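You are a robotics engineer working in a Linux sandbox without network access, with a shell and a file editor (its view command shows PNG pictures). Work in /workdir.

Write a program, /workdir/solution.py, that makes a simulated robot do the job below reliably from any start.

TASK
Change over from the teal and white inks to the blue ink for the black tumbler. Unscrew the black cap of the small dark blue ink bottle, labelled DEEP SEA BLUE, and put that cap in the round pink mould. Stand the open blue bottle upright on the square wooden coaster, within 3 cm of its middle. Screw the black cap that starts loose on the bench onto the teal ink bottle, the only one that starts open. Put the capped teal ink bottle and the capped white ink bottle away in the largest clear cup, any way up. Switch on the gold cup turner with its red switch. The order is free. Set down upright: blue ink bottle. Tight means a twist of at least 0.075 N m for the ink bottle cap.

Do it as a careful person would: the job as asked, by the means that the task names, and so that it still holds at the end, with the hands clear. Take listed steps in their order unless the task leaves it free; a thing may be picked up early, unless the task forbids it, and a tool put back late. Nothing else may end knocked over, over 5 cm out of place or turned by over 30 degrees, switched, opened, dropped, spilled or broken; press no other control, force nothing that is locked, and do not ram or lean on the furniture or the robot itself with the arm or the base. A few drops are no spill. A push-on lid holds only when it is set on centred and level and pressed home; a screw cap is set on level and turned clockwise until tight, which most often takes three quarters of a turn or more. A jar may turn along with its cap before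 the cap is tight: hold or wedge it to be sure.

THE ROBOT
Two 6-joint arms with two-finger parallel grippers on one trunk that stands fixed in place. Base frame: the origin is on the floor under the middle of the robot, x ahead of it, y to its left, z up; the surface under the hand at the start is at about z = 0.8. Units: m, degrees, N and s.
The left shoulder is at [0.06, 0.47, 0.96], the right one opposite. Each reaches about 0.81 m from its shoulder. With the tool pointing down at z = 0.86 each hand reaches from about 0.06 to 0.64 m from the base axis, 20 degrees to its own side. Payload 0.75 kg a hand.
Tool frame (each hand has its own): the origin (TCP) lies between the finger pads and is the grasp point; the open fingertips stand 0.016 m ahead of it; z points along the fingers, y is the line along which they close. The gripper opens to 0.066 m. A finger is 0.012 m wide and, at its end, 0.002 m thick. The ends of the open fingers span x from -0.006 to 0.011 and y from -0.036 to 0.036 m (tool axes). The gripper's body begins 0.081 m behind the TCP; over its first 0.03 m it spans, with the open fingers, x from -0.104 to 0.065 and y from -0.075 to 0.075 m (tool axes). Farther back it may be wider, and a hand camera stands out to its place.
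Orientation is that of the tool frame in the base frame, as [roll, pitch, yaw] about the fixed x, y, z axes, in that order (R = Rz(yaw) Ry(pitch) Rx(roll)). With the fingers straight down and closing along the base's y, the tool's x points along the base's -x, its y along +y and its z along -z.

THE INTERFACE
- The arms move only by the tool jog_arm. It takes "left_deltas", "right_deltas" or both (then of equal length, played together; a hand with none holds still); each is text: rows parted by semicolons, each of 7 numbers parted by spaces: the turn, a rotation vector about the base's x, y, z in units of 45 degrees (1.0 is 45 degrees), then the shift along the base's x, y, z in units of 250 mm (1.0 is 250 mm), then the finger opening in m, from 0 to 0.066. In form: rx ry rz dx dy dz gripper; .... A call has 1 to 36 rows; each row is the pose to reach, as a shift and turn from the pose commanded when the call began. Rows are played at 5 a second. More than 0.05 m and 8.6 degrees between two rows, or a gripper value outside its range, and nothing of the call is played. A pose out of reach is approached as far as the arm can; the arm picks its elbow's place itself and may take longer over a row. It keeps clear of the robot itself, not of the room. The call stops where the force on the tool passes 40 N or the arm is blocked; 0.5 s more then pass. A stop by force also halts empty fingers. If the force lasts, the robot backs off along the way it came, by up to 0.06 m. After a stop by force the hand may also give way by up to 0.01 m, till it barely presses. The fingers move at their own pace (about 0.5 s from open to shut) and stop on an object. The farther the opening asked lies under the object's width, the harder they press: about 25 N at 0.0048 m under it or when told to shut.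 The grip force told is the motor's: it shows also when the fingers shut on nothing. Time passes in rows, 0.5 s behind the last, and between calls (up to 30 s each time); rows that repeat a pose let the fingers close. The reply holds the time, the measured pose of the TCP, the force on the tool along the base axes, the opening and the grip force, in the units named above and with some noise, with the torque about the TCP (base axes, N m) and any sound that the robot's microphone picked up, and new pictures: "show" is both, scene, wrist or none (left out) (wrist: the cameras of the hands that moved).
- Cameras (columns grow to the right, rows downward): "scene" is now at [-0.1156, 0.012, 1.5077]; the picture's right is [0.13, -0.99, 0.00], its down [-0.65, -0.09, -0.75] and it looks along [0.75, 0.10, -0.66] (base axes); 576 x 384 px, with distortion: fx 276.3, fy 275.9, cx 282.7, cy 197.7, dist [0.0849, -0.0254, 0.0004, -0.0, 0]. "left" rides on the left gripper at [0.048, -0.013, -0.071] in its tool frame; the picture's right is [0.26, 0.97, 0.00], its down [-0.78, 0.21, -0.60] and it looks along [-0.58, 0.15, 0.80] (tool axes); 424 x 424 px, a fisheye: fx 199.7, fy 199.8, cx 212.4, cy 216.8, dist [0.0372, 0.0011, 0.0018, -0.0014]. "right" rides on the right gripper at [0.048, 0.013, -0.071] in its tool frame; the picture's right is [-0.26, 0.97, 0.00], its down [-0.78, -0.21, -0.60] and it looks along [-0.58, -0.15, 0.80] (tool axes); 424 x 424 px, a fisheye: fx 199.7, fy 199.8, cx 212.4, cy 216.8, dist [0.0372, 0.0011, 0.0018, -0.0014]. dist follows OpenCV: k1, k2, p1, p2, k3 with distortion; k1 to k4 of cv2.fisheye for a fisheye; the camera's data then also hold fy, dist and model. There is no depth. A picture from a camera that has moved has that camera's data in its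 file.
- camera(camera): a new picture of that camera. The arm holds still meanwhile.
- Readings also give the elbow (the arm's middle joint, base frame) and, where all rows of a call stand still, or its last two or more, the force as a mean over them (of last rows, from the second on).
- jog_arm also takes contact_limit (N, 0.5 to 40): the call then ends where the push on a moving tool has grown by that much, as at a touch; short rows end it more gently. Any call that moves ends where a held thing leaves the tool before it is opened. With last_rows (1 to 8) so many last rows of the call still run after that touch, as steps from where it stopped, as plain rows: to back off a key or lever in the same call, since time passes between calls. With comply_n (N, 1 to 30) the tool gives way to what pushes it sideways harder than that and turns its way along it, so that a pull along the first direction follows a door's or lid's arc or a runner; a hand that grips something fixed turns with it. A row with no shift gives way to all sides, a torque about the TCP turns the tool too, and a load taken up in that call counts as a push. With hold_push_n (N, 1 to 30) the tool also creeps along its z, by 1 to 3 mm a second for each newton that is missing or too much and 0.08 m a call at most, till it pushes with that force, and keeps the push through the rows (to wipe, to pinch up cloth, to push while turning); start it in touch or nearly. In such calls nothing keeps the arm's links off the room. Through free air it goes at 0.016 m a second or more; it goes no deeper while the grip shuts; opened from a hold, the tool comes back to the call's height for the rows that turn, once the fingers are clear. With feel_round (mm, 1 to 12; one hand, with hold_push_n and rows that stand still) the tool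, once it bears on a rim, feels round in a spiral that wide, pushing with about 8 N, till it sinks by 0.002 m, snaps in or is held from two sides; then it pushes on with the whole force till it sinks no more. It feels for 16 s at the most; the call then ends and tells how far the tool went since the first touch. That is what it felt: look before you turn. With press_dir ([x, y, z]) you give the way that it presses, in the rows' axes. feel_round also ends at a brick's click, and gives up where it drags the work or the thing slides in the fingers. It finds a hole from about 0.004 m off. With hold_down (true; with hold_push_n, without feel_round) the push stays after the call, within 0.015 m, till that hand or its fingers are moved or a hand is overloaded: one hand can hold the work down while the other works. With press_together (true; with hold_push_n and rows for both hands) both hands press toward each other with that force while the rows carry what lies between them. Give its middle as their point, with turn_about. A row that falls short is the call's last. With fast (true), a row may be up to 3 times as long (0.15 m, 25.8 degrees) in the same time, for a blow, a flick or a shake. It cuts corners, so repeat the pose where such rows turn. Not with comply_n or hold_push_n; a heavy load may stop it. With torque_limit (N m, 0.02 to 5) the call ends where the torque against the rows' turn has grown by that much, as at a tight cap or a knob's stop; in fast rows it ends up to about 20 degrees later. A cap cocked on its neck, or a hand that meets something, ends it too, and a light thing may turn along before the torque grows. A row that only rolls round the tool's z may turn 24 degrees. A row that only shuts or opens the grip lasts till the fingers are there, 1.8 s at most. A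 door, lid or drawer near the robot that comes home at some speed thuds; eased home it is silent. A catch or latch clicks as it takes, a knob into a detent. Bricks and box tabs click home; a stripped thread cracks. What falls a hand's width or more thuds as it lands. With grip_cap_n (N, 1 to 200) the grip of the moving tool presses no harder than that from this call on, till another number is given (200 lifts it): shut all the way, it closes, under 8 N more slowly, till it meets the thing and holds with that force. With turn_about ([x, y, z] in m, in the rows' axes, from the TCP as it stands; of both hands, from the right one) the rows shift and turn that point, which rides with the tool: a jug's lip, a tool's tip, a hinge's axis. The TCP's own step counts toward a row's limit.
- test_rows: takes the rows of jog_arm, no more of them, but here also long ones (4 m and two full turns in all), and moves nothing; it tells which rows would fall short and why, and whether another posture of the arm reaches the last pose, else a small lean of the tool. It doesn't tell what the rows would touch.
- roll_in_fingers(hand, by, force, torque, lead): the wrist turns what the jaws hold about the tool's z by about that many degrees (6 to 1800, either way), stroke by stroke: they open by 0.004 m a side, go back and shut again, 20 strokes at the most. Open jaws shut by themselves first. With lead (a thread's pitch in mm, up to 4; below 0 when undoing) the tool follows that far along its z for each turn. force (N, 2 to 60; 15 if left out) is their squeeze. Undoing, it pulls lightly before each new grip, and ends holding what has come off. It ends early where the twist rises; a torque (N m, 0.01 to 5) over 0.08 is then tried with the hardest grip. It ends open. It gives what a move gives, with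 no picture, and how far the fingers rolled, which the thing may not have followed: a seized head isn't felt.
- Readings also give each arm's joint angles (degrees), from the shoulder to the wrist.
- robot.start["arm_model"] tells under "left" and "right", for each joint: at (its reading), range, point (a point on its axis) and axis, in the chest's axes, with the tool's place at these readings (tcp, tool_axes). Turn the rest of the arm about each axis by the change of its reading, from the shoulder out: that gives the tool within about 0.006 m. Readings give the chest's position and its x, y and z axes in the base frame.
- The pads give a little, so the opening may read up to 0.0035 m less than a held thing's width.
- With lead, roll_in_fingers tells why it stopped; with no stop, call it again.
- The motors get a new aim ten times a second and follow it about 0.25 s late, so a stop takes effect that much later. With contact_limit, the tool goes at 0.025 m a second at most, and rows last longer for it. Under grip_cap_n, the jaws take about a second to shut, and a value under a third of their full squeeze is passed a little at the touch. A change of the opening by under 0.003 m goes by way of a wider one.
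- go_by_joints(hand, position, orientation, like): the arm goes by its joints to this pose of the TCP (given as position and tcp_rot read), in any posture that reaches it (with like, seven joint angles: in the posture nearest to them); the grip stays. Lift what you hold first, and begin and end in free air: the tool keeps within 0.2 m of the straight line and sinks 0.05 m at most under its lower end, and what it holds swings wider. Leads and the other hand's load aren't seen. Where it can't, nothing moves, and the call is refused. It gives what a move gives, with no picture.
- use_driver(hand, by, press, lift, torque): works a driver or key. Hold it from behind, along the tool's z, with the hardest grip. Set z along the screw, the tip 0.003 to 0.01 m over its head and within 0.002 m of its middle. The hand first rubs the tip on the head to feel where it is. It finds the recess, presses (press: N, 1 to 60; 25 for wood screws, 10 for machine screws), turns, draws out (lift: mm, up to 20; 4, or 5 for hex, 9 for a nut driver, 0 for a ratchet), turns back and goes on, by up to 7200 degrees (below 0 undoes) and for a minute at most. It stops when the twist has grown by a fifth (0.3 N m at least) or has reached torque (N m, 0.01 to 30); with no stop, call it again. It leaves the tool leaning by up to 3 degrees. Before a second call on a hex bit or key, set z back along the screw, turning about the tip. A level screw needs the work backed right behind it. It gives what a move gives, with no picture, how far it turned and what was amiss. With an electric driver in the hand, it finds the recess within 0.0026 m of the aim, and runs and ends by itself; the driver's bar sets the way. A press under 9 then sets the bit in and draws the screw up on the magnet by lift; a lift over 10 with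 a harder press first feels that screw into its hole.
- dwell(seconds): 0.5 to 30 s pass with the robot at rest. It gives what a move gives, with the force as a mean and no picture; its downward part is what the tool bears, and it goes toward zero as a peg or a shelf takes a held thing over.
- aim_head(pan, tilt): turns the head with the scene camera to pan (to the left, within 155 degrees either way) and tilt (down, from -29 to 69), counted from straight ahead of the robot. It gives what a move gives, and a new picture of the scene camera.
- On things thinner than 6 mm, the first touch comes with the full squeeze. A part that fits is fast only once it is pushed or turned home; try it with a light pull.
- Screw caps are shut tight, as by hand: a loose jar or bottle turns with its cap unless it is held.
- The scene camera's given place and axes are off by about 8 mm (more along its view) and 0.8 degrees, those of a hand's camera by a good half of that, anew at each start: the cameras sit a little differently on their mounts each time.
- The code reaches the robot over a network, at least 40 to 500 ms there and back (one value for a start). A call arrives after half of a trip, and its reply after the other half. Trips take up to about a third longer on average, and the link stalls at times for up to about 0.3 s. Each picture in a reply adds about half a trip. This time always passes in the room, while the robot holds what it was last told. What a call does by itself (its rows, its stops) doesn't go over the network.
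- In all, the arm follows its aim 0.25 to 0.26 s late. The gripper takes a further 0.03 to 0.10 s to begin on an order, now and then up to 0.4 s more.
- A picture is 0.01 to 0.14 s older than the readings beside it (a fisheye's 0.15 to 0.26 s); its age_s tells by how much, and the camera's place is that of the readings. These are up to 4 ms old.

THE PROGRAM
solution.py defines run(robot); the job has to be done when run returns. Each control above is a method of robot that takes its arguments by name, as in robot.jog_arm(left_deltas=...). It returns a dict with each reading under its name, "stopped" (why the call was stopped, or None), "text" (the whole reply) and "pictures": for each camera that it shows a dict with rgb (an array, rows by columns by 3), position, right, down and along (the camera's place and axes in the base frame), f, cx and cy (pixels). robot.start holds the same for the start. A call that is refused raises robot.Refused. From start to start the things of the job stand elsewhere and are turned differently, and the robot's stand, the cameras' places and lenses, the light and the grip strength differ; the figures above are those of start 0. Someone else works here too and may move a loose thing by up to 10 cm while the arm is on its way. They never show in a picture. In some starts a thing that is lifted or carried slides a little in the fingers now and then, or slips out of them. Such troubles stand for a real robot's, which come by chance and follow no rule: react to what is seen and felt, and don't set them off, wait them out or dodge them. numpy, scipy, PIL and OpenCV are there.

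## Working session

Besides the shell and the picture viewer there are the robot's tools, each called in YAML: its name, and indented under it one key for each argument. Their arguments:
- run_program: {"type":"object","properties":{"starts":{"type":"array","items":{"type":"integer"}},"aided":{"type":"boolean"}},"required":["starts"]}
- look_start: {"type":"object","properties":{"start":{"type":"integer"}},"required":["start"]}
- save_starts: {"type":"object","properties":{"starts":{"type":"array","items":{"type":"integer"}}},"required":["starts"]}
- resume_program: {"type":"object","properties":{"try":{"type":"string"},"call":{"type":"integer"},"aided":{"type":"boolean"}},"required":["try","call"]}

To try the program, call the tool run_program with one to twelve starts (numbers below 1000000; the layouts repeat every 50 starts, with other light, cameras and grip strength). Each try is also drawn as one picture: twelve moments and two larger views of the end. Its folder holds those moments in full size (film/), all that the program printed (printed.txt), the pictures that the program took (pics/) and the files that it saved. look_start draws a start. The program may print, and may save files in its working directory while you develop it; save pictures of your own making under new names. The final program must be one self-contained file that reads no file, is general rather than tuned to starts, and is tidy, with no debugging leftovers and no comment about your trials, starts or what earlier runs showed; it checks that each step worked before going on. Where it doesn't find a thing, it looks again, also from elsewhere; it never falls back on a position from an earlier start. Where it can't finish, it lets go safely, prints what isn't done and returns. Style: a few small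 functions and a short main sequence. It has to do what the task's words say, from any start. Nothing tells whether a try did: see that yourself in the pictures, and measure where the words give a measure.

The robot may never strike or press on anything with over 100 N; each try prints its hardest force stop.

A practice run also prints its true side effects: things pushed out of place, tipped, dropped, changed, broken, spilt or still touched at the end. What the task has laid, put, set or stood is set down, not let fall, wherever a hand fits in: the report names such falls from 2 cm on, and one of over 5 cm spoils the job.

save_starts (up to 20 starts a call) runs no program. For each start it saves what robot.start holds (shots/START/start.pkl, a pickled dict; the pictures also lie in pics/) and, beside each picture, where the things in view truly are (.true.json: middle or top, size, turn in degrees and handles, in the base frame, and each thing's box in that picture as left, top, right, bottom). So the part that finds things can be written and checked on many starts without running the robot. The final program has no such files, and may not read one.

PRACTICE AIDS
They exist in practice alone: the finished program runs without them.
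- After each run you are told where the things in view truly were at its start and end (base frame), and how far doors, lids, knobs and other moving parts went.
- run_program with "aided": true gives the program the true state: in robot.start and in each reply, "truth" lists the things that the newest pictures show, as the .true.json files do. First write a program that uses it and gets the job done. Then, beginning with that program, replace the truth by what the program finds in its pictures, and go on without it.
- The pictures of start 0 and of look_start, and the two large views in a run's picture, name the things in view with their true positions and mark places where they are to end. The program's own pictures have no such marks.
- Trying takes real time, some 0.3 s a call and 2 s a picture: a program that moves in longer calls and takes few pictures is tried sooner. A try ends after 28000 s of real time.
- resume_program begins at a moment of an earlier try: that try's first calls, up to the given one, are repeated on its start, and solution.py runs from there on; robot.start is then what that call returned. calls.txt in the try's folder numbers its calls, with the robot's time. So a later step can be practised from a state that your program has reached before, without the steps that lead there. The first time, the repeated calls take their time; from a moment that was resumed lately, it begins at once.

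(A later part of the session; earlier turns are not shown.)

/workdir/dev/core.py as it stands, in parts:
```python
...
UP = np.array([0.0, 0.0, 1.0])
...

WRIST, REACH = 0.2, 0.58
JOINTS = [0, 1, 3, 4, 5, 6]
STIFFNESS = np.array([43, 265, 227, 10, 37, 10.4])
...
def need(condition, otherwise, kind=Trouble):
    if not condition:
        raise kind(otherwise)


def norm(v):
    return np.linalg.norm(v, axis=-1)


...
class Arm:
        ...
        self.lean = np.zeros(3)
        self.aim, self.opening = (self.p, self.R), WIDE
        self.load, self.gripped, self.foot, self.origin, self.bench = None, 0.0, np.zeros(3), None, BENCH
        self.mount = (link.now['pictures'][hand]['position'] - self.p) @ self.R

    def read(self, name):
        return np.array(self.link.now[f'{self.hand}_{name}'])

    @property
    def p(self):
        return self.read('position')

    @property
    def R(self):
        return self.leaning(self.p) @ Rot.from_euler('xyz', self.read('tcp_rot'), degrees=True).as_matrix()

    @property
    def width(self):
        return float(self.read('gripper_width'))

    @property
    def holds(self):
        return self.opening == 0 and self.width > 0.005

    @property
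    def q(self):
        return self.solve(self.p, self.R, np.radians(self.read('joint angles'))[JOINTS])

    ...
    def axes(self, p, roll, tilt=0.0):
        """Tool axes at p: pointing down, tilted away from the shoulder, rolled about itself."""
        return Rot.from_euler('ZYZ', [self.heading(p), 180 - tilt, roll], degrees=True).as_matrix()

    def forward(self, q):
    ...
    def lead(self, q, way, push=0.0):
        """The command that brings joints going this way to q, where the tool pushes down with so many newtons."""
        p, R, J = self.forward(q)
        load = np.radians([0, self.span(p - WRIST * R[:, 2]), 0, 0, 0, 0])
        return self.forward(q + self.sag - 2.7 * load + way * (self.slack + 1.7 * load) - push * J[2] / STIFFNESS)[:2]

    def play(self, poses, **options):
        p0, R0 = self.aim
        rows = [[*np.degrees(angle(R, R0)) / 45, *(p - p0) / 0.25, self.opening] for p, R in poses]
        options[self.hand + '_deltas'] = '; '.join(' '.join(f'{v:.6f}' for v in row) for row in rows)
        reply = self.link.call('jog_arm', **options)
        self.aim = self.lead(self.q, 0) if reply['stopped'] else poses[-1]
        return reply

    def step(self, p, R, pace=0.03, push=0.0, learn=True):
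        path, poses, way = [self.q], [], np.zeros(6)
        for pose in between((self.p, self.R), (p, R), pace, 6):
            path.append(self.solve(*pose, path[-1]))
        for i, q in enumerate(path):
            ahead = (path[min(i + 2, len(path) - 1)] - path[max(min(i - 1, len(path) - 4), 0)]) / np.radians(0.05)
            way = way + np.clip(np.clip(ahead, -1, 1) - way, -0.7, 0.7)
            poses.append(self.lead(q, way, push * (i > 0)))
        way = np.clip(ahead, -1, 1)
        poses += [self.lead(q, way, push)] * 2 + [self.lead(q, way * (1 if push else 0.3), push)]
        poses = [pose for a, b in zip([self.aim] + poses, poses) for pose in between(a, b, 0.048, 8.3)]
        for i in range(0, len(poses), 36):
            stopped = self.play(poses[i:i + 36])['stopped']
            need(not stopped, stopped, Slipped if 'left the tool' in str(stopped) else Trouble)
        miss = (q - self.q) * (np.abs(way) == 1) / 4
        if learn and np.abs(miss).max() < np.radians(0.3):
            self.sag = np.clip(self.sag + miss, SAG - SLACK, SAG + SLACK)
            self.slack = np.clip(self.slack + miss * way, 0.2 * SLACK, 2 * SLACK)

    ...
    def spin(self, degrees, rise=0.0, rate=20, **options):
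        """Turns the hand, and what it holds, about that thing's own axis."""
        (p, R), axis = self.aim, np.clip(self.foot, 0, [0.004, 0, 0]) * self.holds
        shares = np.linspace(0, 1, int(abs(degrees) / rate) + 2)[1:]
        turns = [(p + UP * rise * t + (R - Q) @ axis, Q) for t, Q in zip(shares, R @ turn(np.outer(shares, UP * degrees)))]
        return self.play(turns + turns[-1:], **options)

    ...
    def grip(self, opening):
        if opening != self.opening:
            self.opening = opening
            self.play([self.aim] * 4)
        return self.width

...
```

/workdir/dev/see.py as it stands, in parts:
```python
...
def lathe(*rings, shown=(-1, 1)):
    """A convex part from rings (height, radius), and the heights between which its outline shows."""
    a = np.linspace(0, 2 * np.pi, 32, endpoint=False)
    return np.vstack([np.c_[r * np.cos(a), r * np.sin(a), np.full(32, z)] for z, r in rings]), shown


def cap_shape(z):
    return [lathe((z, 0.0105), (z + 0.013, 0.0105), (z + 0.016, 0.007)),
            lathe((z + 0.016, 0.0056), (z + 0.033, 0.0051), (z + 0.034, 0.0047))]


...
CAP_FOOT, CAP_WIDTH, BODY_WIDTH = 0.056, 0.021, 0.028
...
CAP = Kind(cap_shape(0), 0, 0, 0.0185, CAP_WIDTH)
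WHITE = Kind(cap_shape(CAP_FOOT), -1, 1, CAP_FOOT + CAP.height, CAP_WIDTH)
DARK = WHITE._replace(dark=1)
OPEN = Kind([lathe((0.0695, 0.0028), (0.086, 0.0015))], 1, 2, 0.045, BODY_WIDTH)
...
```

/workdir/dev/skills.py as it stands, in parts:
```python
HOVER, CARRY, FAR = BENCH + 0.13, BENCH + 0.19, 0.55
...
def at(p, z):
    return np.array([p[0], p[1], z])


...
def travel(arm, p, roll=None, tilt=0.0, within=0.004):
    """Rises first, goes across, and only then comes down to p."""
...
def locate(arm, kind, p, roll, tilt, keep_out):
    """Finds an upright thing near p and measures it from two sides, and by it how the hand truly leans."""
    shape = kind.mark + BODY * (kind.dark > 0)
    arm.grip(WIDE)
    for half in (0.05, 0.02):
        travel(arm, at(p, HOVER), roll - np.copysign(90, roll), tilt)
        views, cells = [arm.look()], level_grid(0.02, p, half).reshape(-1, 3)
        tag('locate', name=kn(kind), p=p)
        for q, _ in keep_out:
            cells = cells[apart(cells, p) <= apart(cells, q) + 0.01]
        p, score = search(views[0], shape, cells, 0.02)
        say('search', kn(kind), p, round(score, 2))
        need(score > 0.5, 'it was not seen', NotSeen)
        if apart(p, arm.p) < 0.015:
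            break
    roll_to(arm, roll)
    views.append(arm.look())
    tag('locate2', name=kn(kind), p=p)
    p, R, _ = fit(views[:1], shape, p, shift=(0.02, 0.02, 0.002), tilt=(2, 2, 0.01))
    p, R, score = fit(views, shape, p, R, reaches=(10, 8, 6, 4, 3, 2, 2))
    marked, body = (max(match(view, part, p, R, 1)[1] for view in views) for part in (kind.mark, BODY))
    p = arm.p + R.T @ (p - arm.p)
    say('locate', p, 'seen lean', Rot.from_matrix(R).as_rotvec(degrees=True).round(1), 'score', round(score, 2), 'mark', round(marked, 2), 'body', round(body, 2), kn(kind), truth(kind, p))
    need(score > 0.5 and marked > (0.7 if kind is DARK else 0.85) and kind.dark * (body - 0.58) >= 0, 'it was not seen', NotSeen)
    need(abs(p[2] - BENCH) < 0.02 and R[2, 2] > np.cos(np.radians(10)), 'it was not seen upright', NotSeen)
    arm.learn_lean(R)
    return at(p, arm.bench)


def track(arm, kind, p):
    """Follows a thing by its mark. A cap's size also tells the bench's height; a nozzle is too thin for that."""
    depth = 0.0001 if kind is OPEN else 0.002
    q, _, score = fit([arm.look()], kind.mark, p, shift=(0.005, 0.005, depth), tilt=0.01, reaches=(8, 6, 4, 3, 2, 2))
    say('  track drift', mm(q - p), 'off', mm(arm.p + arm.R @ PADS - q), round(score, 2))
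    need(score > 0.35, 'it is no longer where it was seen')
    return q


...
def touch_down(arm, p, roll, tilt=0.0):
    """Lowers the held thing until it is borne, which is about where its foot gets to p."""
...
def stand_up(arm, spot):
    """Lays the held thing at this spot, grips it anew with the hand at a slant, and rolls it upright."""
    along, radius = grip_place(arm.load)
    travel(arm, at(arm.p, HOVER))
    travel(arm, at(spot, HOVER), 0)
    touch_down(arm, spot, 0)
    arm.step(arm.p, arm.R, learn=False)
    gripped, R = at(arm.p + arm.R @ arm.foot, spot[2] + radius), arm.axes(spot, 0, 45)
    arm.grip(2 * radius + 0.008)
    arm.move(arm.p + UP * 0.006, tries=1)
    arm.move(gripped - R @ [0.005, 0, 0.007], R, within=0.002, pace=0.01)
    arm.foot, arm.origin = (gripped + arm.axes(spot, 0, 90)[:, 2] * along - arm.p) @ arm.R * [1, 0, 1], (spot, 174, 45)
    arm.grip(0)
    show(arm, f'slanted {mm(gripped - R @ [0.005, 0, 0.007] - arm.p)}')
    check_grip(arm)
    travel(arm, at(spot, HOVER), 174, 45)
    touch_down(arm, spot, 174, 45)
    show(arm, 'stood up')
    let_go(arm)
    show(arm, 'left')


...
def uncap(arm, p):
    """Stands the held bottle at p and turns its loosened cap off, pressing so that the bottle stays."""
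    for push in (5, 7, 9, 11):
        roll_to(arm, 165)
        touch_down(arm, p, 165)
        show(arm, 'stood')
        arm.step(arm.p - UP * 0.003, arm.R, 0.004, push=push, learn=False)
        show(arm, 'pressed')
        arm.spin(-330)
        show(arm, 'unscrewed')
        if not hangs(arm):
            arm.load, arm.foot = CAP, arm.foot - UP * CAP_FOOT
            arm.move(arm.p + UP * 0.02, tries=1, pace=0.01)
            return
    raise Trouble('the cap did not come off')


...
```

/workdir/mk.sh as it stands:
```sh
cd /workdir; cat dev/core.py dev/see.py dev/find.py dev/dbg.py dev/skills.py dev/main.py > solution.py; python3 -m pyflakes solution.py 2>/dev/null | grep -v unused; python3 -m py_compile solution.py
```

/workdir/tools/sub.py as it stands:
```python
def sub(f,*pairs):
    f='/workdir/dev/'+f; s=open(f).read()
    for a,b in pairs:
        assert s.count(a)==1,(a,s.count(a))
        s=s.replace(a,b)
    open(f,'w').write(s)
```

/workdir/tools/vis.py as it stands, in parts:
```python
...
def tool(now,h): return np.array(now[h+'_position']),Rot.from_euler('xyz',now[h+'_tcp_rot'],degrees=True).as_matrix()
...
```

```bash
cd /workdir/tools && python3 - <<'EOF'
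from sub import sub
sub('core.py',
("WRIST, REACH = 0.2, 0.58\n","WRIST, REACH, FULL_ROLL = 0.2, 0.58, 172\n"),
('''    @property
    def roll(self):
        """The wrist's turn about the tool's z, clockwise seen from behind."""
        return np.degrees(self.q[5]) * np.sign(self.hinges[5] @ self.tool[1][:, 2])
''','''    @property
    def wrist(self):
        """The angle of the last joint, clockwise seen from behind the tool."""
        return np.degrees(self.q[5]) * np.sign(self.hinges[5] @ self.tool[1][:, 2])

    @property
    def roll(self):
        rest = self.axes(self.p, self.wrist).T @ self.R
        return self.wrist + np.degrees(np.arctan2(rest[1, 0] - rest[0, 1], rest[0, 0] + rest[1, 1]))
'''),
('''        p, R, J = self.forward(q)
        load =''','''        q = np.r_[q[:5], np.clip(q[5], *np.radians([-FULL_ROLL, FULL_ROLL]))]
        p, R, J = self.forward(q)
        load ='''),
("        self.aim = self.lead(self.q, 0) if reply['stopped'] else poses[-1]\n",
 "        self.aim = self.lead(self.q, 0) if reply['stopped'] or 'out of reach' in reply['text'] else poses[-1]\n"),
('''        miss = (q - self.q)''','''        need(norm(self.p - p) < 0.035, f'the {self.hand} hand did not get to its place')
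        miss = (q - self.q)'''),
('''        (p, R), axis = self.aim, np.clip(self.foot, 0, [0.004, 0, 0]) * self.holds
''','''        (p, R), axis = self.aim, np.clip(self.foot, 0, [0.004, 0, 0]) * self.holds
        degrees = np.clip(self.wrist + degrees, -FULL_ROLL, FULL_ROLL) - self.wrist
'''))
sub('see.py',
('''def cap_shape(z):
    return [lathe((z, 0.0105), (z + 0.013, 0.0105), (z + 0.016, 0.007)),''','''def cap_shape(z, shown_from=-1):
    return [lathe((z, 0.0105), (z + 0.013, 0.0105), (z + 0.016, 0.007), shown=(shown_from, 1)),'''),
("DARK = WHITE._replace(dark=1)","DARK = WHITE._replace(dark=1, mark=cap_shape(CAP_FOOT, shown_from=CAP_FOOT + 0.002))"))
sub('skills.py',
("marked > (0.7 if kind is DARK else 0.85)","marked > 0.85"),
("need(score > 0.35, 'it is no longer where it was seen')","need(score > (0.35 if kind is OPEN else 0.5), 'it is no longer where it was seen')"),
("(spot, 174, 45)\n    arm.grip(0)","(spot, FULL_ROLL, 45)\n    arm.grip(0)"),
("travel(arm, at(spot, HOVER), 174, 45)\n    touch_down(arm, spot, 174, 45)","travel(arm, at(spot, HOVER), FULL_ROLL, 45)\n    touch_down(arm, spot, FULL_ROLL, 45)"),
("arm.load, arm.foot = CAP, arm.foot - UP * CAP_FOOT\n","arm.load, arm.foot, arm.gripped = CAP, arm.foot - UP * CAP_FOOT, arm.width\n"))
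EOF
cd /workdir; sh mk.sh; grep -h "track drift" runs/026*/debug.txt | awk '{print $NF}' | sort -n | head -30 | tr '\n' ' '; grep -A12 -h "\] lying" runs/026*/debug.txt | grep -E "track|take" | head -40
```

```text
0.29 0.29 0.3 0.31 0.31 0.32 0.32 0.32 0.53 0.54 0.59 0.62 0.65 0.67 0.67 0.67 0.67 0.68 0.69 0.69 0.7 0.7 0.71 0.71 0.71 0.71 0.72 0.72 0.73 0.73 [53 80s]   track drift [ 0.1  4.7 -0.1] off [-0.1 -6.2 53. ] 0.73
[55 82s]   track drift [0.6 2.  0.8] off [-1.6 -2.  24.6] 0.72
[57 83s]   track drift [-0.2 -0.1 -0.3] off [ 0.3 -0.6 23.1] 0.71
[59 85s]   track drift [-0.  -0.   0.3] off [-0.   0.2 21.8] 0.71
[60 87s] take cap roll -170.0 width 0.0208 foot [ 1.9  0.  21.8] force 33.0
[61 87s] taken | tcp [0.435 0.033 0.824] roll -169 w 0.0208 Fz 4.4 Mz -0.04 | cap [0.444, 0.029, 0.809] tilt 104
[185 285s]   track drift [-1.1  2.2 -0.6] off [ 1.7 -1.9 52.2] 0.89
[187 287s]   track drift [-0.3  0.6  0.3] off [ 0.9 -1.6 30.3] 0.86
[189 289s]   track drift [0.6 0.4 0.3] off [-1.3 -0.5 22. ] 0.8
[191 291s]   track drift [-0.2 -0.1  0. ] off [ 0.6  0.8 20. ] 0.84
[192 293s] take dark roll 170.0 width 0.0253 foot [ 1.3 -0.  20. ] force 33.1
[193 293s] taken | tcp [ 0.367 -0.056  0.816] roll 170 w 0.0253 Fz 3.3 Mz 0.02 | blue  [0.371, -0.042, 0.813] tilt 91 yaw -33 cap [17, 25, 0] tilt 91 rel 0
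[301 467s]   track drift [-0.3  5.1 -0.1] off [ 1.  -5.8 52.7] 0.92
[303 470s]   track drift [0.6 1.1 0.4] off [ 0.6 -2.2 29.3] 0.85
[305 472s]   track drift [-0.7  1.  -0.1] off [ 0.  -0.7 21.8] 0.85
[307 473s]   track drift [ 0.1 -0.1  0.1] off [ 0.5  0.1 19.1] 0.81
[308 475s] take white roll 170.0 width 0.026 foot [ 2.   0.  19.1] force 33.3
[309 475s] taken | tcp [0.421 0.272 0.821] roll 171 w 0.026 Fz 2.0 Mz -0.08 | white [0.433, 0.272, 0.814] tilt 91 yaw -115 cap [27, -12, -1] tilt 91 rel 0
[59 95s]   track drift [-5.   4.6 -4. ] off [ 5.6 -4.3 54.6] 0.81
[61 97s]   track drift [-1.2  1.9  1. ] off [ 0.3 -3.5 25.6] 0.7
[63 99s]   track drift [-0.1  0.2  0.3] off [-1. -1. 23.] 0.74
[65 100s]   track drift [ 0.2  0.2 -0. ] off [-1.1 -0.9 23. ] 0.73
[66 102s] take cap roll -106.76070226275374 width 0.0203 foot [ 1.8  0.  22.8] force 27.1
[67 102s] taken | tcp [ 0.499 -0.038  0.819] roll -106 w 0.0203 Fz 1.0 Mz 0.02 | cap [0.511, -0.045, 0.811] tilt 105
[205 322s]   track drift [ 1.8  0.2 -0.6] off [-1.3 -0.5 53.8] 0.31
[225 352s]   track drift [ 1.8 -0.4 -0.5] off [-2.4 -0.2 52.5] 0.32
[245 382s]   track drift [ 1.8 -0.3 -0.8] off [-2.2  0.2 53. ] 0.31
[265 412s]   track drift [ 1.8 -0.1 -0.3] off [-1.8 -0.2 52.7] 0.29
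[282 435s]   track drift [0.1 1.  0. ] off [  1.4  -2.2 110.7] 0.95
[284 437s]   track drift [-0.1  0.3  0.7] off [ 0.3 -0.1 86.1] 0.96
[286 439s]   track drift [-0.1  0.2  0.1] off [-0.  -0.1 78.1] 0.95
[288 441s]   track drift [-0.1 -0.2 -0. ] off [-0.8 -0.  74.4] 0.97
[289 442s] take white roll 90 width 0.0204 foot [ 2.8  0.  74.4] force 26.8
[316 486s]   track drift [-1.5 -0.7  1.5] off [ 2.4  1.  50.1] 0.88
[318 488s]   track drift [-0.6 -0.6  1.2] off [-0.9 -0.1 28.2] 0.88
[320 490s]   track drift [-0.1 -0.2 -0.7] off [-0.  -0.3 21.1] 0.86
[322 491s]   track drift [-0.2  0.3  0. ] off [ 0.4 -0.7 18.8] 0.86
[323 493s] take white roll 170.0 width 0.0245 foot [ 1.8 -0.  18.8] force 26.7
[324 493s] taken | tcp [0.503 0.143 0.815] roll 170 w 0.0245 Fz 3.2 Mz 0.01 | white [0.512, 0.136, 0.814] tilt 92 yaw -106 cap [26, -14, -1] tilt 92 rel 0
[53 80s]   track drift [ 4.1 -4.5 -1.4] off [-4.   5.1 55.3] 0.75
```

run_program:
  starts: [29,28,10,12,13,51,53,54,56,58,61,64]
  aided: true

```text
start 29: the program ran to its end; ended at 430 s after 274 calls; force stops 0; side effects: none; picture: runs/029_start29/film.png
truly, at the start (base frame, m): blue ink bottle middle [0.3, -0.1, 0.843], turned -90.0 degrees; coaster mould middle [0.258, -0.376, 0.807], turned 34.0 degrees; wooden coaster middle [0.411, -0.31, 0.806], turned -61.0 degrees; teal ink bottle middle [0.336, 0.039, 0.843], turned -36.0 degrees; large mixing cup middle [0.405, 0.179, 0.845], turned -149.0 degrees; white ink bottle middle [0.3, 0.25, 0.843], turned -90.0 degrees; turner switch middle [0.65, 0.254, 0.941], turned to -12.0 degrees (shut -12.0, open 12.0); ink bottle cap middle [0.3, 0.25, 0.873], turned -90.0 degrees; ink bottle cap middle [0.32, 0.13, 0.817], turned -90.0 degrees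; ink bottle cap middle [0.3, -0.1, 0.873], turned -90.0 degrees; ink bottle cap middle [0.596, -0.479, 0.873], turned -91.0 degrees; ink bottle cap middle [0.596, -0.429, 0.873], turned -69.0 degrees; ink bottle cap middle [0.597, -0.373, 0.873], turned -89.0 degrees; drive socket middle [0.65, 0.203, 0.896], turned to 0.0 degrees (shut 0.0, open 360.0); mixing cup middle [0.515, 0.37, 0.833], turned -94.0 degrees; yellow ink bottle middle [0.596, -0.479, 0.843], turned -91.0 degrees
truly, at the end (base frame, m): blue ink bottle middle [0.405, -0.313, 0.855], turned -60.0 degrees; coaster mould middle [0.258, -0.376, 0.807], turned 34.0 degrees; wooden coaster middle [0.412, -0.31, 0.806], turned -61.0 degrees; teal ink bottle middle [0.422, 0.187, 0.847], turned -82.0 degrees; large mixing cup middle [0.411, 0.176, 0.845], turned -153.0 degrees; white ink bottle middle [0.402, 0.163, 0.847], turned -90.0 degrees; turner switch middle [0.65, 0.254, 0.941], turned to 12.0 degrees (shut -12.0, open 12.0); ink bottle cap middle [0.252, -0.374, 0.821], turned 168.0 degrees; mixing cup middle [0.525, 0.455, 0.833], turned -108.0 degrees; mixing cup middle [0.515, 0.37, 0.833], turned -94.0 degrees; ink bottle cap middle [0.596, -0.479, 0.873], turned -91.0 degrees; ink bottle cap middle [0.596, -0.429, 0.873], turned -69.0 degrees; ink bottle cap middle [0.422, 0.187, 0.877], turned -60.0 degrees; sponge middle [0.52, 0.61, 0.816]; ink bottle cap middle [0.597, -0.373, 0.873], turned -89.0 degrees; ink bottle cap middle [0.402, 0.163, 0.877], turned -90.0 degrees
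truly, parts that move: turner switch turns from -12 (shut) to 12 (open) degrees: -12 at the start, -12 to 12 on the way, 12 at the end; drive socket turns from 0 (shut) to 360 (open) degrees: 0 at the start, 0 to 81.7 on the way, 81.7 at the end; kitchen scale tare button slides from 0 (shut) to 2 (open) mm: -0 at the start, -0 to -0 on the way, -0 at the end

start 28: the program ran to its end; ended at 395 s after 280 calls; force stops 0; side effects: none; picture: runs/029_start28/film.png
truly, at the start (base frame, m): blue ink bottle middle [0.3, -0.1, 0.843], turned -90.0 degrees; coaster mould middle [0.352, -0.345, 0.807], turned -86.0 degrees; wooden coaster middle [0.43, -0.108, 0.806], turned 118.0 degrees; teal ink bottle middle [0.439, 0.183, 0.843], turned 35.0 degrees; large mixing cup middle [0.392, 0.279, 0.845], turned -87.0 degrees; white ink bottle middle [0.3, 0.25, 0.843], turned -90.0 degrees; turner switch middle [0.65, 0.254, 0.941], turned to -12.0 degrees (shut -12.0, open 12.0); ink bottle cap middle [0.3, 0.25, 0.873], turned -90.0 degrees; ink bottle cap middle [0.32, 0.13, 0.817], turned -90.0 degrees; ink bottle cap middle [0.596, -0.479, 0.873], turned -91.0 degrees; ink bottle cap middle [0.596, -0.429, 0.873], turned -69.0 degrees; mixing cup middle [0.515, 0.37, 0.833], turned -94.0 degrees; ink bottle cap middle [0.597, -0.373, 0.873], turned -89.0 degrees; yellow ink bottle middle [0.596, -0.479, 0.843], turned -91.0 degrees; orange ink bottle middle [0.596, -0.429, 0.843], turned -69.0 degrees
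truly, at the end (base frame, m): blue ink bottle middle [0.427, -0.109, 0.855], turned -41.0 degrees; coaster mould middle [0.352, -0.345, 0.807], turned -86.0 degrees; wooden coaster middle [0.43, -0.108, 0.806], turned 118.0 degrees; teal ink bottle middle [0.406, 0.29, 0.847], turned -24.0 degrees; large mixing cup middle [0.396, 0.278, 0.845], turned -91.0 degrees; white ink bottle middle [0.392, 0.264, 0.847], turned -93.0 degrees; turner switch middle [0.65, 0.254, 0.941], turned to 12.0 degrees (shut -12.0, open 12.0); ink bottle cap middle [0.406, 0.29, 0.877], turned -132.0 degrees; ink bottle cap middle [0.392, 0.264, 0.877], turned -93.0 degrees; ink bottle cap middle [0.34, -0.342, 0.821], turned 162.0 degrees; mixing cup middle [0.525, 0.455, 0.833], turned -108.0 degrees; mixing cup middle [0.515, 0.37, 0.833], turned -94.0 degrees; ink bottle cap middle [0.596, -0.479, 0.873], turned -91.0 degrees; ink bottle cap middle [0.596, -0.429, 0.873], turned -69.0 degrees; sponge middle [0.52, 0.61, 0.816]; ink bottle cap middle [0.597, -0.373, 0.873], turned -89.0 degrees
truly, parts that move: turner switch turns from -12 (shut) to 12 (open) degrees: -12 at the start, -12 to 12 on the way, 12 at the end; drive socket turns from 0 (shut) to 360 (open) degrees: 0 at the start, 0 to 81.2 on the way, 81.2 at the end; kitchen scale tare button slides from 0 (shut) to 2 (open) mm: -0 at the start, -0 to -0 on the way, -0 at the end

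start 10: the program ran to its end; ended at 388 s after 269 calls; force stops 0; side effects: none; picture: runs/029_start10/film.png
truly, at the start (base frame, m): blue ink bottle middle [0.3, -0.15, 0.843], turned -90.0 degrees; coaster mould middle [0.322, -0.439, 0.807], turned 61.0 degrees; wooden coaster middle [0.419, -0.273, 0.806], turned -174.0 degrees; teal ink bottle middle [0.45, 0.1, 0.843], turned 93.0 degrees; large mixing cup middle [0.393, 0.199, 0.845], turned -145.0 degrees; white ink bottle middle [0.3, 0.2, 0.843], turned -90.0 degrees; turner switch middle [0.65, 0.204, 0.941], turned to -12.0 degrees (shut -12.0, open 12.0); ink bottle cap middle [0.3, 0.2, 0.873], turned -90.0 degrees; ink bottle cap middle [0.32, 0.08, 0.817], turned -90.0 degrees; ink bottle cap middle [0.596, -0.479, 0.873], turned -69.0 degrees; ink bottle cap middle [0.596, -0.529, 0.873], turned -91.0 degrees; ink bottle cap middle [0.597, -0.423, 0.873], turned -89.0 degrees; ink bottle cap middle [0.3, -0.15, 0.873], turned -90.0 degrees; mixing cup middle [0.515, 0.32, 0.833], turned -94.0 degrees; orange ink bottle middle [0.596, -0.479, 0.843], turned -69.0 degrees; yellow ink bottle middle [0.596, -0.529, 0.843], turned -91.0 degrees
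truly, at the end (base frame, m): blue ink bottle middle [0.414, -0.274, 0.855], turned -37.0 degrees; coaster mould middle [0.322, -0.439, 0.807], turned 61.0 degrees; wooden coaster middle [0.419, -0.273, 0.806], turned -174.0 degrees; teal ink bottle middle [0.41, 0.21, 0.847], turned 34.0 degrees; large mixing cup middle [0.403, 0.199, 0.845], turned -148.0 degrees; white ink bottle middle [0.392, 0.188, 0.847], turned -67.0 degrees; turner switch middle [0.65, 0.204, 0.941], turned to 12.0 degrees (shut -12.0, open 12.0); ink bottle cap middle [0.316, -0.431, 0.821], turned 160.0 degrees; mixing cup middle [0.525, 0.405, 0.833], turned -108.0 degrees; ink bottle cap middle [0.41, 0.21, 0.877], turned -136.0 degrees; ink bottle cap middle [0.392, 0.188, 0.877], turned -67.0 degrees; sponge middle [0.52, 0.56, 0.816]; mixing cup middle [0.515, 0.32, 0.833], turned -94.0 degrees; ink bottle cap middle [0.596, -0.479, 0.873], turned -69.0 degrees; ink bottle cap middle [0.596, -0.529, 0.873], turned -91.0 degrees; ink bottle cap middle [0.597, -0.423, 0.873], turned -89.0 degrees
truly, parts that move: turner switch turns from -12 (shut) to 12 (open) degrees: -12 at the start, -12 to 12 on the way, 12 at the end; drive socket turns from 0 (shut) to 360 (open) degrees: 0 at the start, 0 to 81.4 on the way, 81.4 at the end; kitchen scale tare button slides from 0 (shut) to 2 (open) mm: -0 at the start, -0 to -0 on the way, -0 at the end

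start 12: the program ran to its end; ended at 507 s after 327 calls; force stops 0; side effects: none; picture: runs/029_start12/film.png
truly, at the start (base frame, m): blue ink bottle middle [0.35, -0.15, 0.843], turned -90.0 degrees; coaster mould middle [0.421, -0.404, 0.807], turned 128.0 degrees; wooden coaster middle [0.475, -0.199, 0.806], turned -11.0 degrees; teal ink bottle middle [0.45, -0.083, 0.843], turned -130.0 degrees; large mixing cup middle [0.438, 0.083, 0.845], turned -92.0 degrees; white ink bottle middle [0.35, 0.2, 0.843], turned -90.0 degrees; turner switch middle [0.7, 0.204, 0.941], turned to -12.0 degrees (shut -12.0, open 12.0); ink bottle cap middle [0.35, -0.15, 0.873], turned -90.0 degrees; ink bottle cap middle [0.35, 0.2, 0.873], turned -90.0 degrees; ink bottle cap middle [0.37, 0.08, 0.817], turned -90.0 degrees
truly, at the end (base frame, m): blue ink bottle middle [0.48, -0.196, 0.855], turned -37.0 degrees; coaster mould middle [0.422, -0.4, 0.807], turned 128.0 degrees; wooden coaster middle [0.475, -0.199, 0.806], turned -10.0 degrees; teal ink bottle middle [0.454, 0.092, 0.847], turned -153.0 degrees; large mixing cup middle [0.443, 0.081, 0.845], turned -94.0 degrees; white ink bottle middle [0.433, 0.07, 0.847], turned -93.0 degrees; turner switch middle [0.701, 0.204, 0.941], turned to 12.0 degrees (shut -12.0, open 12.0); ink bottle cap middle [0.424, -0.4, 0.821], turned 167.0 degrees; mixing cup middle [0.575, 0.405, 0.833], turned -108.0 degrees; sponge middle [0.57, 0.56, 0.816]; mixing cup middle [0.565, 0.32, 0.833], turned -94.0 degrees; ink bottle cap middle [0.645, -0.479, 0.873], turned -69.0 degrees; ink bottle cap middle [0.647, -0.423, 0.873], turned -89.0 degrees; ink bottle cap middle [0.646, -0.529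, 0.873], turned -91.0 degrees; used cup middle [0.55, 0.675, 0.833], turned -110.0 degrees; orange ink bottle middle [0.645, -0.479, 0.843], turned -69.0 degrees
truly, parts that move: turner switch turns from -12 (shut) to 12 (open) degrees: -12 at the start, -12 to 12 on the way, 12 at the end; drive socket turns from 0 (shut) to 360 (open) degrees: 0 at the start, 0 to 82 on the way, 82 at the end; kitchen scale tare button slides from 0 (shut) to 2 (open) mm: -0 at the start, -0 to -0 on the way, -0 at the end
put_cap_on_teal: it was not found

start 13: the program ran to its end; ended at 573 s after 300 calls; force stops 0; side effects: none; picture: runs/029_start13/film.png
truly, at the start (base frame, m): blue ink bottle middle [0.3, -0.1, 0.843], turned -90.0 degrees; coaster mould middle [0.288, -0.194, 0.807], turned 179.0 degrees; wooden coaster middle [0.412, -0.224, 0.806], turned -172.0 degrees; teal ink bottle middle [0.446, -0.03, 0.843], turned 111.0 degrees; large mixing cup middle [0.427, 0.187, 0.845], turned 176.0 degrees; white ink bottle middle [0.3, 0.25, 0.843], turned -90.0 degrees; turner switch middle [0.65, 0.254, 0.941], turned to -12.0 degrees (shut -12.0, open 12.0); ink bottle cap middle [0.3, 0.25, 0.873], turned -90.0 degrees; ink bottle cap middle [0.32, 0.13, 0.817], turned -90.0 degrees; ink bottle cap middle [0.596, -0.479, 0.873], turned -91.0 degrees; ink bottle cap middle [0.596, -0.429, 0.873], turned -69.0 degrees; ink bottle cap middle [0.597, -0.373, 0.873], turned -89.0 degrees; ink bottle cap middle [0.3, -0.1, 0.873], turned -90.0 degrees; yellow ink bottle middle [0.596, -0.479, 0.843], turned -91.0 degrees; orange ink bottle middle [0.596, -0.429, 0.843], turned -69.0 degrees
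truly, at the end (base frame, m): blue ink bottle middle [0.406, -0.226, 0.855], turned -46.0 degrees; coaster mould middle [0.288, -0.194, 0.807], turned 179.0 degrees; wooden coaster middle [0.412, -0.223, 0.806], turned -172.0 degrees; teal ink bottle middle [0.442, 0.197, 0.847], turned 93.0 degrees; large mixing cup middle [0.432, 0.187, 0.845], turned 180.0 degrees; white ink bottle middle [0.424, 0.173, 0.847], turned -82.0 degrees; turner switch middle [0.65, 0.254, 0.941], turned to 12.0 degrees (shut -12.0, open 12.0); mixing cup middle [0.525, 0.455, 0.833], turned -108.0 degrees; mixing cup middle [0.515, 0.37, 0.833], turned -94.0 degrees; ink bottle cap middle [0.596, -0.479, 0.873], turned -91.0 degrees; ink bottle cap middle [0.596, -0.429, 0.873], turned -69.0 degrees; ink bottle cap middle [0.442, 0.197, 0.877], turned -125.0 degrees; sponge middle [0.52, 0.61, 0.816]; ink bottle cap middle [0.597, -0.373, 0.873], turned -89.0 degrees; ink bottle cap middle [0.424, 0.173, 0.877], turned -82.0 degrees; ink bottle cap middle [0.281, -0.196, 0.821], turned -156.0 degrees
truly, parts that move: turner switch turns from -12 (shut) to 12 (open) degrees: -12 at the start, -12 to 12 on the way, 12 at the end; drive socket turns from 0 (shut) to 360 (open) degrees: 0 at the start, 0 to 90.5 on the way, 90.5 at the end

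start 51: the program ran to its end; ended at 629 s after 352 calls; force stops 2, the hardest at 58 N; side effects: none; picture: runs/029_start51/film.png
truly, at the start (base frame, m): blue ink bottle middle [0.3, -0.1, 0.843], turned -90.0 degrees; coaster mould middle [0.306, -0.224, 0.807], turned 2.0 degrees; wooden coaster middle [0.448, -0.167, 0.806], turned 90.0 degrees; teal ink bottle middle [0.362, -0.01, 0.843], turned 66.0 degrees; large mixing cup middle [0.413, 0.185, 0.845], turned 74.0 degrees; white ink bottle middle [0.3, 0.25, 0.843], turned -90.0 degrees; turner switch middle [0.65, 0.254, 0.941], turned to -12.0 degrees (shut -12.0, open 12.0); ink bottle cap middle [0.3, 0.25, 0.873], turned -90.0 degrees; ink bottle cap middle [0.32, 0.13, 0.817], turned -90.0 degrees; ink bottle cap middle [0.596, -0.479, 0.873], turned -91.0 degrees; ink bottle cap middle [0.596, -0.429, 0.873], turned -69.0 degrees; ink bottle cap middle [0.597, -0.373, 0.873], turned -89.0 degrees; ink bottle cap middle [0.3, -0.1, 0.873], turned -90.0 degrees; mixing cup middle [0.515, 0.37, 0.833], turned -94.0 degrees; yellow ink bottle middle [0.596, -0.479, 0.843], turned -91.0 degrees; orange ink bottle middle [0.596, -0.429, 0.843], turned -69.0 degrees
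truly, at the end (base frame, m): blue ink bottle middle [0.446, -0.165, 0.855], turned -41.0 degrees; coaster mould middle [0.306, -0.224, 0.807], turned 2.0 degrees; wooden coaster middle [0.449, -0.166, 0.806], turned 90.0 degrees; teal ink bottle middle [0.328, 0.147, 0.814], turned -18.0 degrees; large mixing cup middle [0.414, 0.182, 0.845], turned 72.0 degrees; white ink bottle middle [0.405, 0.17, 0.847], turned -89.0 degrees; turner switch middle [0.65, 0.254, 0.941], turned to 12.0 degrees (shut -12.0, open 12.0); mixing cup middle [0.525, 0.455, 0.833], turned -108.0 degrees; mixing cup middle [0.515, 0.37, 0.833], turned -94.0 degrees; ink bottle cap middle [0.596, -0.479, 0.873], turned -91.0 degrees; ink bottle cap middle [0.3, -0.225, 0.821], turned -163.0 degrees; ink bottle cap middle [0.596, -0.429, 0.873], turned -69.0 degrees; sponge middle [0.52, 0.61, 0.816]; ink bottle cap middle [0.405, 0.17, 0.877], turned -89.0 degrees; ink bottle cap middle [0.597, -0.373, 0.873], turned -89.0 degrees; yellow ink bottle middle [0.596, -0.479, 0.843], turned -91.0 degrees
truly, parts that move: turner switch turns from -12 (shut) to 12 (open) degrees: -12 at the start, -12 to 12 on the way, 12 at the end; drive socket turns from 0 (shut) to 360 (open) degrees: 0 at the start, 0 to 93.1 on the way, 93.1 at the end; kitchen scale tare button slides from 0 (shut) to 2 (open) mm: -0 at the start, -0 to -0 on the way, -0 at the end
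put_cap_on_teal: the cap caught on the neck
put_cap_on_teal: stopped in row 18 (left hand): the force on the tool passed its limit at 58 N (the readings are from after the stop); the commanded pose is now the measured one
put_cap_on_teal: stopped in row 17 (left hand): the force on the tool passed its limit at 48 N (the readings are from after the stop); the commanded pose is now the measured one
put_cap_on_teal: it was not found
put_cap_on_teal: it was not found
put_cap_on_teal: it was not found
put_cap_on_teal: it was not found
not done: put cap on teal
not done: tighten teal cap
not done: put teal in cup

start 53: the program ran to its end; ended at 492 s after 315 calls; force stops 0; side effects: none; picture: runs/029_start53/film.png
truly, at the start (base frame, m): blue ink bottle middle [0.35, -0.15, 0.843], turned -90.0 degrees; coaster mould middle [0.309, -0.4, 0.807], turned 133.0 degrees; wooden coaster middle [0.483, -0.348, 0.806], turned -8.0 degrees; teal ink bottle middle [0.489, 0.069, 0.843], turned -15.0 degrees; large mixing cup middle [0.453, 0.271, 0.845], turned 179.0 degrees; white ink bottle middle [0.35, 0.2, 0.843], turned -90.0 degrees; ink bottle cap middle [0.35, 0.2, 0.873], turned -90.0 degrees; ink bottle cap middle [0.37, 0.08, 0.817], turned -90.0 degrees; ink bottle cap middle [0.35, -0.15, 0.873], turned -90.0 degrees
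truly, at the end (base frame, m): blue ink bottle middle [0.489, -0.353, 0.855], turned -30.0 degrees; coaster mould middle [0.309, -0.4, 0.807], turned 133.0 degrees; wooden coaster middle [0.483, -0.348, 0.806], turned -7.0 degrees; teal ink bottle middle [0.47, 0.284, 0.847], turned -64.0 degrees; large mixing cup middle [0.462, 0.27, 0.845], turned 178.0 degrees; white ink bottle middle [0.454, 0.257, 0.847], turned -75.0 degrees; turner switch middle [0.7, 0.204, 0.941], turned to 12.0 degrees (shut -12.0, open 12.0); ink bottle cap middle [0.308, -0.403, 0.821], turned 174.0 degrees; ink bottle cap middle [0.47, 0.284, 0.877], turned -103.0 degrees; ink bottle cap middle [0.454, 0.257, 0.877], turned -75.0 degrees; mixing cup middle [0.575, 0.405, 0.833], turned -108.0 degrees; sponge middle [0.57, 0.56, 0.816]; mixing cup middle [0.565, 0.32, 0.833], turned -94.0 degrees; ink bottle cap middle [0.646, -0.479, 0.873], turned -69.0 degrees; ink bottle cap middle [0.647, -0.423, 0.873], turned -89.0 degrees; ink bottle cap middle [0.646, -0.529, 0.873], turned -91.0 degrees
truly, parts that move: turner switch turns from -12 (shut) to 12 (open) degrees: -12 at the start, -12 to 12 on the way, 12 at the end; drive socket turns from 0 (shut) to 360 (open) degrees: 0 at the start, 0 to 84.5 on the way, 84.5 at the end

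start 54: the program ran to its end; ended at 685 s after 474 calls; force stops 0; side effects: none; picture: runs/029_start54/film.png
truly, at the start (base frame, m): blue ink bottle middle [0.3, -0.1, 0.843], turned -90.0 degrees; coaster mould middle [0.296, -0.236, 0.807], turned -8.0 degrees; wooden coaster middle [0.45, -0.22, 0.806], turned -90.0 degrees; teal ink bottle middle [0.343, -0.035, 0.843], turned -95.0 degrees; large mixing cup middle [0.41, 0.196, 0.845], turned -115.0 degrees; white ink bottle middle [0.3, 0.25, 0.843], turned -90.0 degrees; turner switch middle [0.65, 0.254, 0.941], turned to -12.0 degrees (shut -12.0, open 12.0); ink bottle cap middle [0.3, 0.25, 0.873], turned -90.0 degrees; ink bottle cap middle [0.32, 0.13, 0.817], turned -90.0 degrees; ink bottle cap middle [0.3, -0.1, 0.873], turned -90.0 degrees; ink bottle cap middle [0.596, -0.479, 0.873], turned -91.0 degrees; ink bottle cap middle [0.596, -0.429, 0.873], turned -69.0 degrees; ink bottle cap middle [0.597, -0.373, 0.873], turned -89.0 degrees; drive socket middle [0.65, 0.203, 0.896], turned to 0.0 degrees (shut 0.0, open 360.0); mixing cup middle [0.515, 0.37, 0.833], turned -94.0 degrees; yellow ink bottle middle [0.596, -0.479, 0.843], turned -91.0 degrees
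truly, at the end (base frame, m): blue ink bottle middle [0.454, -0.214, 0.855], turned -52.0 degrees; coaster mould middle [0.296, -0.236, 0.807], turned -8.0 degrees; wooden coaster middle [0.45, -0.22, 0.806], turned -90.0 degrees; teal ink bottle middle [0.488, 0.228, 0.847], turned -135.0 degrees; large mixing cup middle [0.479, 0.214, 0.845], turned -123.0 degrees; white ink bottle middle [0.475, 0.2, 0.847], turned -2.0 degrees; turner switch middle [0.65, 0.254, 0.941], turned to 12.0 degrees (shut -12.0, open 12.0); mixing cup middle [0.525, 0.455, 0.833], turned -108.0 degrees; mixing cup middle [0.515, 0.37, 0.833], turned -94.0 degrees; ink bottle cap middle [0.296, -0.232, 0.821], turned -172.0 degrees; ink bottle cap middle [0.596, -0.479, 0.873], turned -91.0 degrees; ink bottle cap middle [0.596, -0.429, 0.873], turned -69.0 degrees; ink bottle cap middle [0.488, 0.228, 0.877], turned -115.0 degrees; sponge middle [0.52, 0.61, 0.816]; ink bottle cap middle [0.597, -0.373, 0.873], turned -89.0 degrees; ink bottle cap middle [0.475, 0.2, 0.877], turned -2.0 degrees
truly, parts that move: turner switch turns from -12 (shut) to 12 (open) degrees: -12 at the start, -12 to 12 on the way, 12 at the end; drive socket turns from 0 (shut) to 360 (open) degrees: 0 at the start, 0 to 77.9 on the way, 77.9 at the end
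put_white_in_cup: stopped in row 8 (left hand): the held thing left the tool; the commanded pose is now the measured one
put_white_in_cup: it was not found
put_white_in_cup: it was not found
put_white_in_cup: it slid in the fingers

start 56: the program ran to its end; ended at 382 s after 266 calls; force stops 0; side effects: none; picture: runs/029_start56/film.png
truly, at the start (base frame, m): blue ink bottle middle [0.35, -0.15, 0.843], turned -90.0 degrees; coaster mould middle [0.34, -0.282, 0.807], turned 38.0 degrees; wooden coaster middle [0.485, -0.274, 0.806], turned -3.0 degrees; teal ink bottle middle [0.356, 0.017, 0.843], turned -174.0 degrees; large mixing cup middle [0.475, 0.149, 0.845], turned -29.0 degrees; white ink bottle middle [0.35, 0.2, 0.843], turned -90.0 degrees; turner switch middle [0.7, 0.204, 0.941], turned to -12.0 degrees (shut -12.0, open 12.0); ink bottle cap middle [0.35, 0.2, 0.873], turned -90.0 degrees; ink bottle cap middle [0.37, 0.08, 0.817], turned -90.0 degrees; ink bottle cap middle [0.35, -0.15, 0.873], turned -90.0 degrees; ink bottle cap middle [0.646, -0.479, 0.873], turned -69.0 degrees
truly, at the end (base frame, m): blue ink bottle middle [0.484, -0.28, 0.855], turned -3.0 degrees; coaster mould middle [0.339, -0.279, 0.807], turned 38.0 degrees; wooden coaster middle [0.485, -0.274, 0.806], turned -3.0 degrees; teal ink bottle middle [0.49, 0.161, 0.847], turned 140.0 degrees; large mixing cup middle [0.48, 0.148, 0.845], turned -27.0 degrees; white ink bottle middle [0.472, 0.135, 0.847], turned -84.0 degrees; turner switch middle [0.7, 0.204, 0.941], turned to 12.0 degrees (shut -12.0, open 12.0); ink bottle cap middle [0.333, -0.286, 0.821], turned -165.0 degrees; mixing cup middle [0.575, 0.405, 0.833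], turned -108.0 degrees; sponge middle [0.57, 0.56, 0.816]; mixing cup middle [0.565, 0.32, 0.833], turned -94.0 degrees; ink bottle cap middle [0.646, -0.479, 0.873], turned -69.0 degrees; ink bottle cap middle [0.647, -0.423, 0.873], turned -89.0 degrees; used cup middle [0.55, 0.675, 0.833], turned -110.0 degrees; ink bottle cap middle [0.646, -0.529, 0.873], turned -91.0 degrees; ink bottle cap middle [0.49, 0.161, 0.877], turned 59.0 degrees
truly, parts that move: turner switch turns from -12 (shut) to 12 (open) degrees: -12 at the start, -12 to 12 on the way, 12 at the end; drive socket turns from 0 (shut) to 360 (open) degrees: 0 at the start, 0 to 81.4 on the way, 81.4 at the end

start 58: the program ran to its end; ended at 456 s after 322 calls; force stops 0; side effects: none; picture: runs/029_start58/film.png
truly, at the start (base frame, m): blue ink bottle middle [0.35, -0.1, 0.843], turned -90.0 degrees; coaster mould middle [0.381, -0.31, 0.807], turned -179.0 degrees; wooden coaster middle [0.434, -0.177, 0.806], turned -82.0 degrees; teal ink bottle middle [0.391, 0.017, 0.843], turned -103.0 degrees; large mixing cup middle [0.445, 0.13, 0.845], turned 103.0 degrees; white ink bottle middle [0.35, 0.25, 0.843], turned -90.0 degrees; ink bottle cap middle [0.35, 0.25, 0.873], turned -90.0 degrees; ink bottle cap middle [0.37, 0.13, 0.817], turned -90.0 degrees; ink bottle cap middle [0.35, -0.1, 0.873], turned -90.0 degrees
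truly, at the end (base frame, m): blue ink bottle middle [0.429, -0.179, 0.855], turned -41.0 degrees; coaster mould middle [0.382, -0.31, 0.807], turned -179.0 degrees; wooden coaster middle [0.434, -0.177, 0.806], turned -82.0 degrees; teal ink bottle middle [0.47, 0.134, 0.847], turned -154.0 degrees; large mixing cup middle [0.457, 0.125, 0.845], turned 89.0 degrees; white ink bottle middle [0.446, 0.118, 0.847], turned -107.0 degrees; turner switch middle [0.7, 0.254, 0.941], turned to 12.0 degrees (shut -12.0, open 12.0); ink bottle cap middle [0.376, -0.313, 0.821], turned -178.0 degrees; mixing cup middle [0.575, 0.455, 0.833], turned -108.0 degrees; mixing cup middle [0.565, 0.37, 0.833], turned -94.0 degrees; sponge middle [0.57, 0.61, 0.816]; ink bottle cap middle [0.646, -0.479, 0.873], turned -91.0 degrees; ink bottle cap middle [0.646, -0.429, 0.873], turned -69.0 degrees; ink bottle cap middle [0.647, -0.373, 0.873], turned -89.0 degrees; ink bottle cap middle [0.47, 0.134, 0.877], turned -23.0 degrees; ink bottle cap middle [0.446, 0.118, 0.877], turned -107.0 degrees
truly, parts that move: turner switch turns from -12 (shut) to 12 (open) degrees: -12 at the start, -12 to 12 on the way, 12 at the end; drive socket turns from 0 (shut) to 360 (open) degrees: 0 at the start, 0 to 82.6 on the way, 82.6 at the end; kitchen scale tare button slides from 0 (shut) to 2 (open) mm: -0 at the start, -0 to -0 on the way, -0 at the end

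start 61: the program ran to its end; ended at 384 s after 265 calls; force stops 0; side effects: none; picture: runs/029_start61/film.png
truly, at the start (base frame, m): blue ink bottle middle [0.3, -0.1, 0.843], turned -90.0 degrees; coaster mould middle [0.313, -0.249, 0.807], turned 3.0 degrees; wooden coaster middle [0.435, -0.213, 0.806], turned -88.0 degrees; teal ink bottle middle [0.281, 0.0, 0.843], turned -79.0 degrees; large mixing cup middle [0.394, 0.313, 0.845], turned -162.0 degrees; white ink bottle middle [0.3, 0.25, 0.843], turned -90.0 degrees; turner switch middle [0.65, 0.254, 0.941], turned to -12.0 degrees (shut -12.0, open 12.0); ink bottle cap middle [0.3, 0.25, 0.873], turned -90.0 degrees; ink bottle cap middle [0.32, 0.13, 0.817], turned -90.0 degrees; ink bottle cap middle [0.596, -0.479, 0.873], turned -91.0 degrees; ink bottle cap middle [0.596, -0.429, 0.873], turned -69.0 degrees; ink bottle cap middle [0.597, -0.373, 0.873], turned -89.0 degrees; ink bottle cap middle [0.3, -0.1, 0.873], turned -90.0 degrees; mixing cup middle [0.515, 0.37, 0.833], turned -94.0 degrees; yellow ink bottle middle [0.596, -0.479, 0.843], turned -91.0 degrees; orange ink bottle middle [0.596, -0.429, 0.843], turned -69.0 degrees
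truly, at the end (base frame, m): blue ink bottle middle [0.439, -0.215, 0.855], turned -30.0 degrees; coaster mould middle [0.314, -0.248, 0.807], turned 3.0 degrees; wooden coaster middle [0.435, -0.213, 0.806], turned -88.0 degrees; teal ink bottle middle [0.407, 0.326, 0.847], turned -113.0 degrees; large mixing cup middle [0.401, 0.312, 0.845], turned -165.0 degrees; white ink bottle middle [0.395, 0.297, 0.847], turned -78.0 degrees; turner switch middle [0.65, 0.254, 0.941], turned to 12.0 degrees (shut -12.0, open 12.0); ink bottle cap middle [0.407, 0.326, 0.877], turned -112.0 degrees; ink bottle cap middle [0.395, 0.297, 0.877], turned -78.0 degrees; mixing cup middle [0.525, 0.455, 0.833], turned -108.0 degrees; mixing cup middle [0.515, 0.37, 0.833], turned -94.0 degrees; ink bottle cap middle [0.308, -0.251, 0.821], turned -179.0 degrees; ink bottle cap middle [0.596, -0.479, 0.873], turned -91.0 degrees; ink bottle cap middle [0.596, -0.429, 0.873], turned -69.0 degrees; sponge middle [0.52, 0.61, 0.816]; ink bottle cap middle [0.597, -0.373, 0.873], turned -89.0 degrees
truly, parts that move: turner switch turns from -12 (shut) to 12 (open) degrees: -12 at the start, -12 to 12 on the way, 12 at the end; drive socket turns from 0 (shut) to 360 (open) degrees: 0 at the start, 0 to 79.7 on the way, 79.7 at the end; kitchen scale tare button slides from 0 (shut) to 2 (open) mm: -0 at the start, -0 to -0 on the way, -0 at the end

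start 64: the program ran to its end; ended at 495 s after 285 calls; force stops 0; side effects: none; picture: runs/029_start64/film.png
truly, at the start (base frame, m): blue ink bottle middle [0.3, -0.1, 0.843], turned -90.0 degrees; coaster mould middle [0.324, -0.237, 0.807], turned -176.0 degrees; wooden coaster middle [0.45, -0.22, 0.806], turned -90.0 degrees; teal ink bottle middle [0.38, 0.024, 0.843], turned 124.0 degrees; large mixing cup middle [0.41, 0.313, 0.845], turned -83.0 degrees; white ink bottle middle [0.3, 0.25, 0.843], turned -90.0 degrees; turner switch middle [0.65, 0.254, 0.941], turned to -12.0 degrees (shut -12.0, open 12.0); ink bottle cap middle [0.3, 0.25, 0.873], turned -90.0 degrees; ink bottle cap middle [0.32, 0.13, 0.817], turned -90.0 degrees; ink bottle cap middle [0.3, -0.1, 0.873], turned -90.0 degrees; ink bottle cap middle [0.596, -0.479, 0.873], turned -91.0 degrees; ink bottle cap middle [0.596, -0.429, 0.873], turned -69.0 degrees; ink bottle cap middle [0.597, -0.373, 0.873], turned -89.0 degrees; yellow ink bottle middle [0.596, -0.479, 0.843], turned -91.0 degrees; orange ink bottle middle [0.596, -0.429, 0.843], turned -69.0 degrees
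truly, at the end (base frame, m): blue ink bottle middle [0.445, -0.219, 0.855], turned -47.0 degrees; coaster mould middle [0.324, -0.237, 0.807], turned -176.0 degrees; wooden coaster middle [0.45, -0.22, 0.806], turned -90.0 degrees; teal ink bottle middle [0.427, 0.326, 0.847], turned 108.0 degrees; large mixing cup middle [0.42, 0.311, 0.845], turned -83.0 degrees; white ink bottle middle [0.416, 0.296, 0.847], turned -73.0 degrees; turner switch middle [0.65, 0.254, 0.941], turned to 12.0 degrees (shut -12.0, open 12.0); ink bottle cap middle [0.427, 0.326, 0.877], turned -105.0 degrees; ink bottle cap middle [0.416, 0.296, 0.877], turned -73.0 degrees; mixing cup middle [0.525, 0.455, 0.833], turned -108.0 degrees; mixing cup middle [0.515, 0.37, 0.833], turned -94.0 degrees; ink bottle cap middle [0.32, -0.238, 0.821], turned -164.0 degrees; ink bottle cap middle [0.596, -0.479, 0.873], turned -91.0 degrees; ink bottle cap middle [0.596, -0.429, 0.873], turned -69.0 degrees; sponge middle [0.52, 0.61, 0.816]; ink bottle cap middle [0.597, -0.373, 0.873], turned -89.0 degrees
truly, parts that move: turner switch turns from -12 (shut) to 12 (open) degrees: -12 at the start, -12 to 12 on the way, 12 at the end; drive socket turns from 0 (shut) to 360 (open) degrees: 0 at the start, 0 to 90.1 on the way, 90.1 at the end
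```

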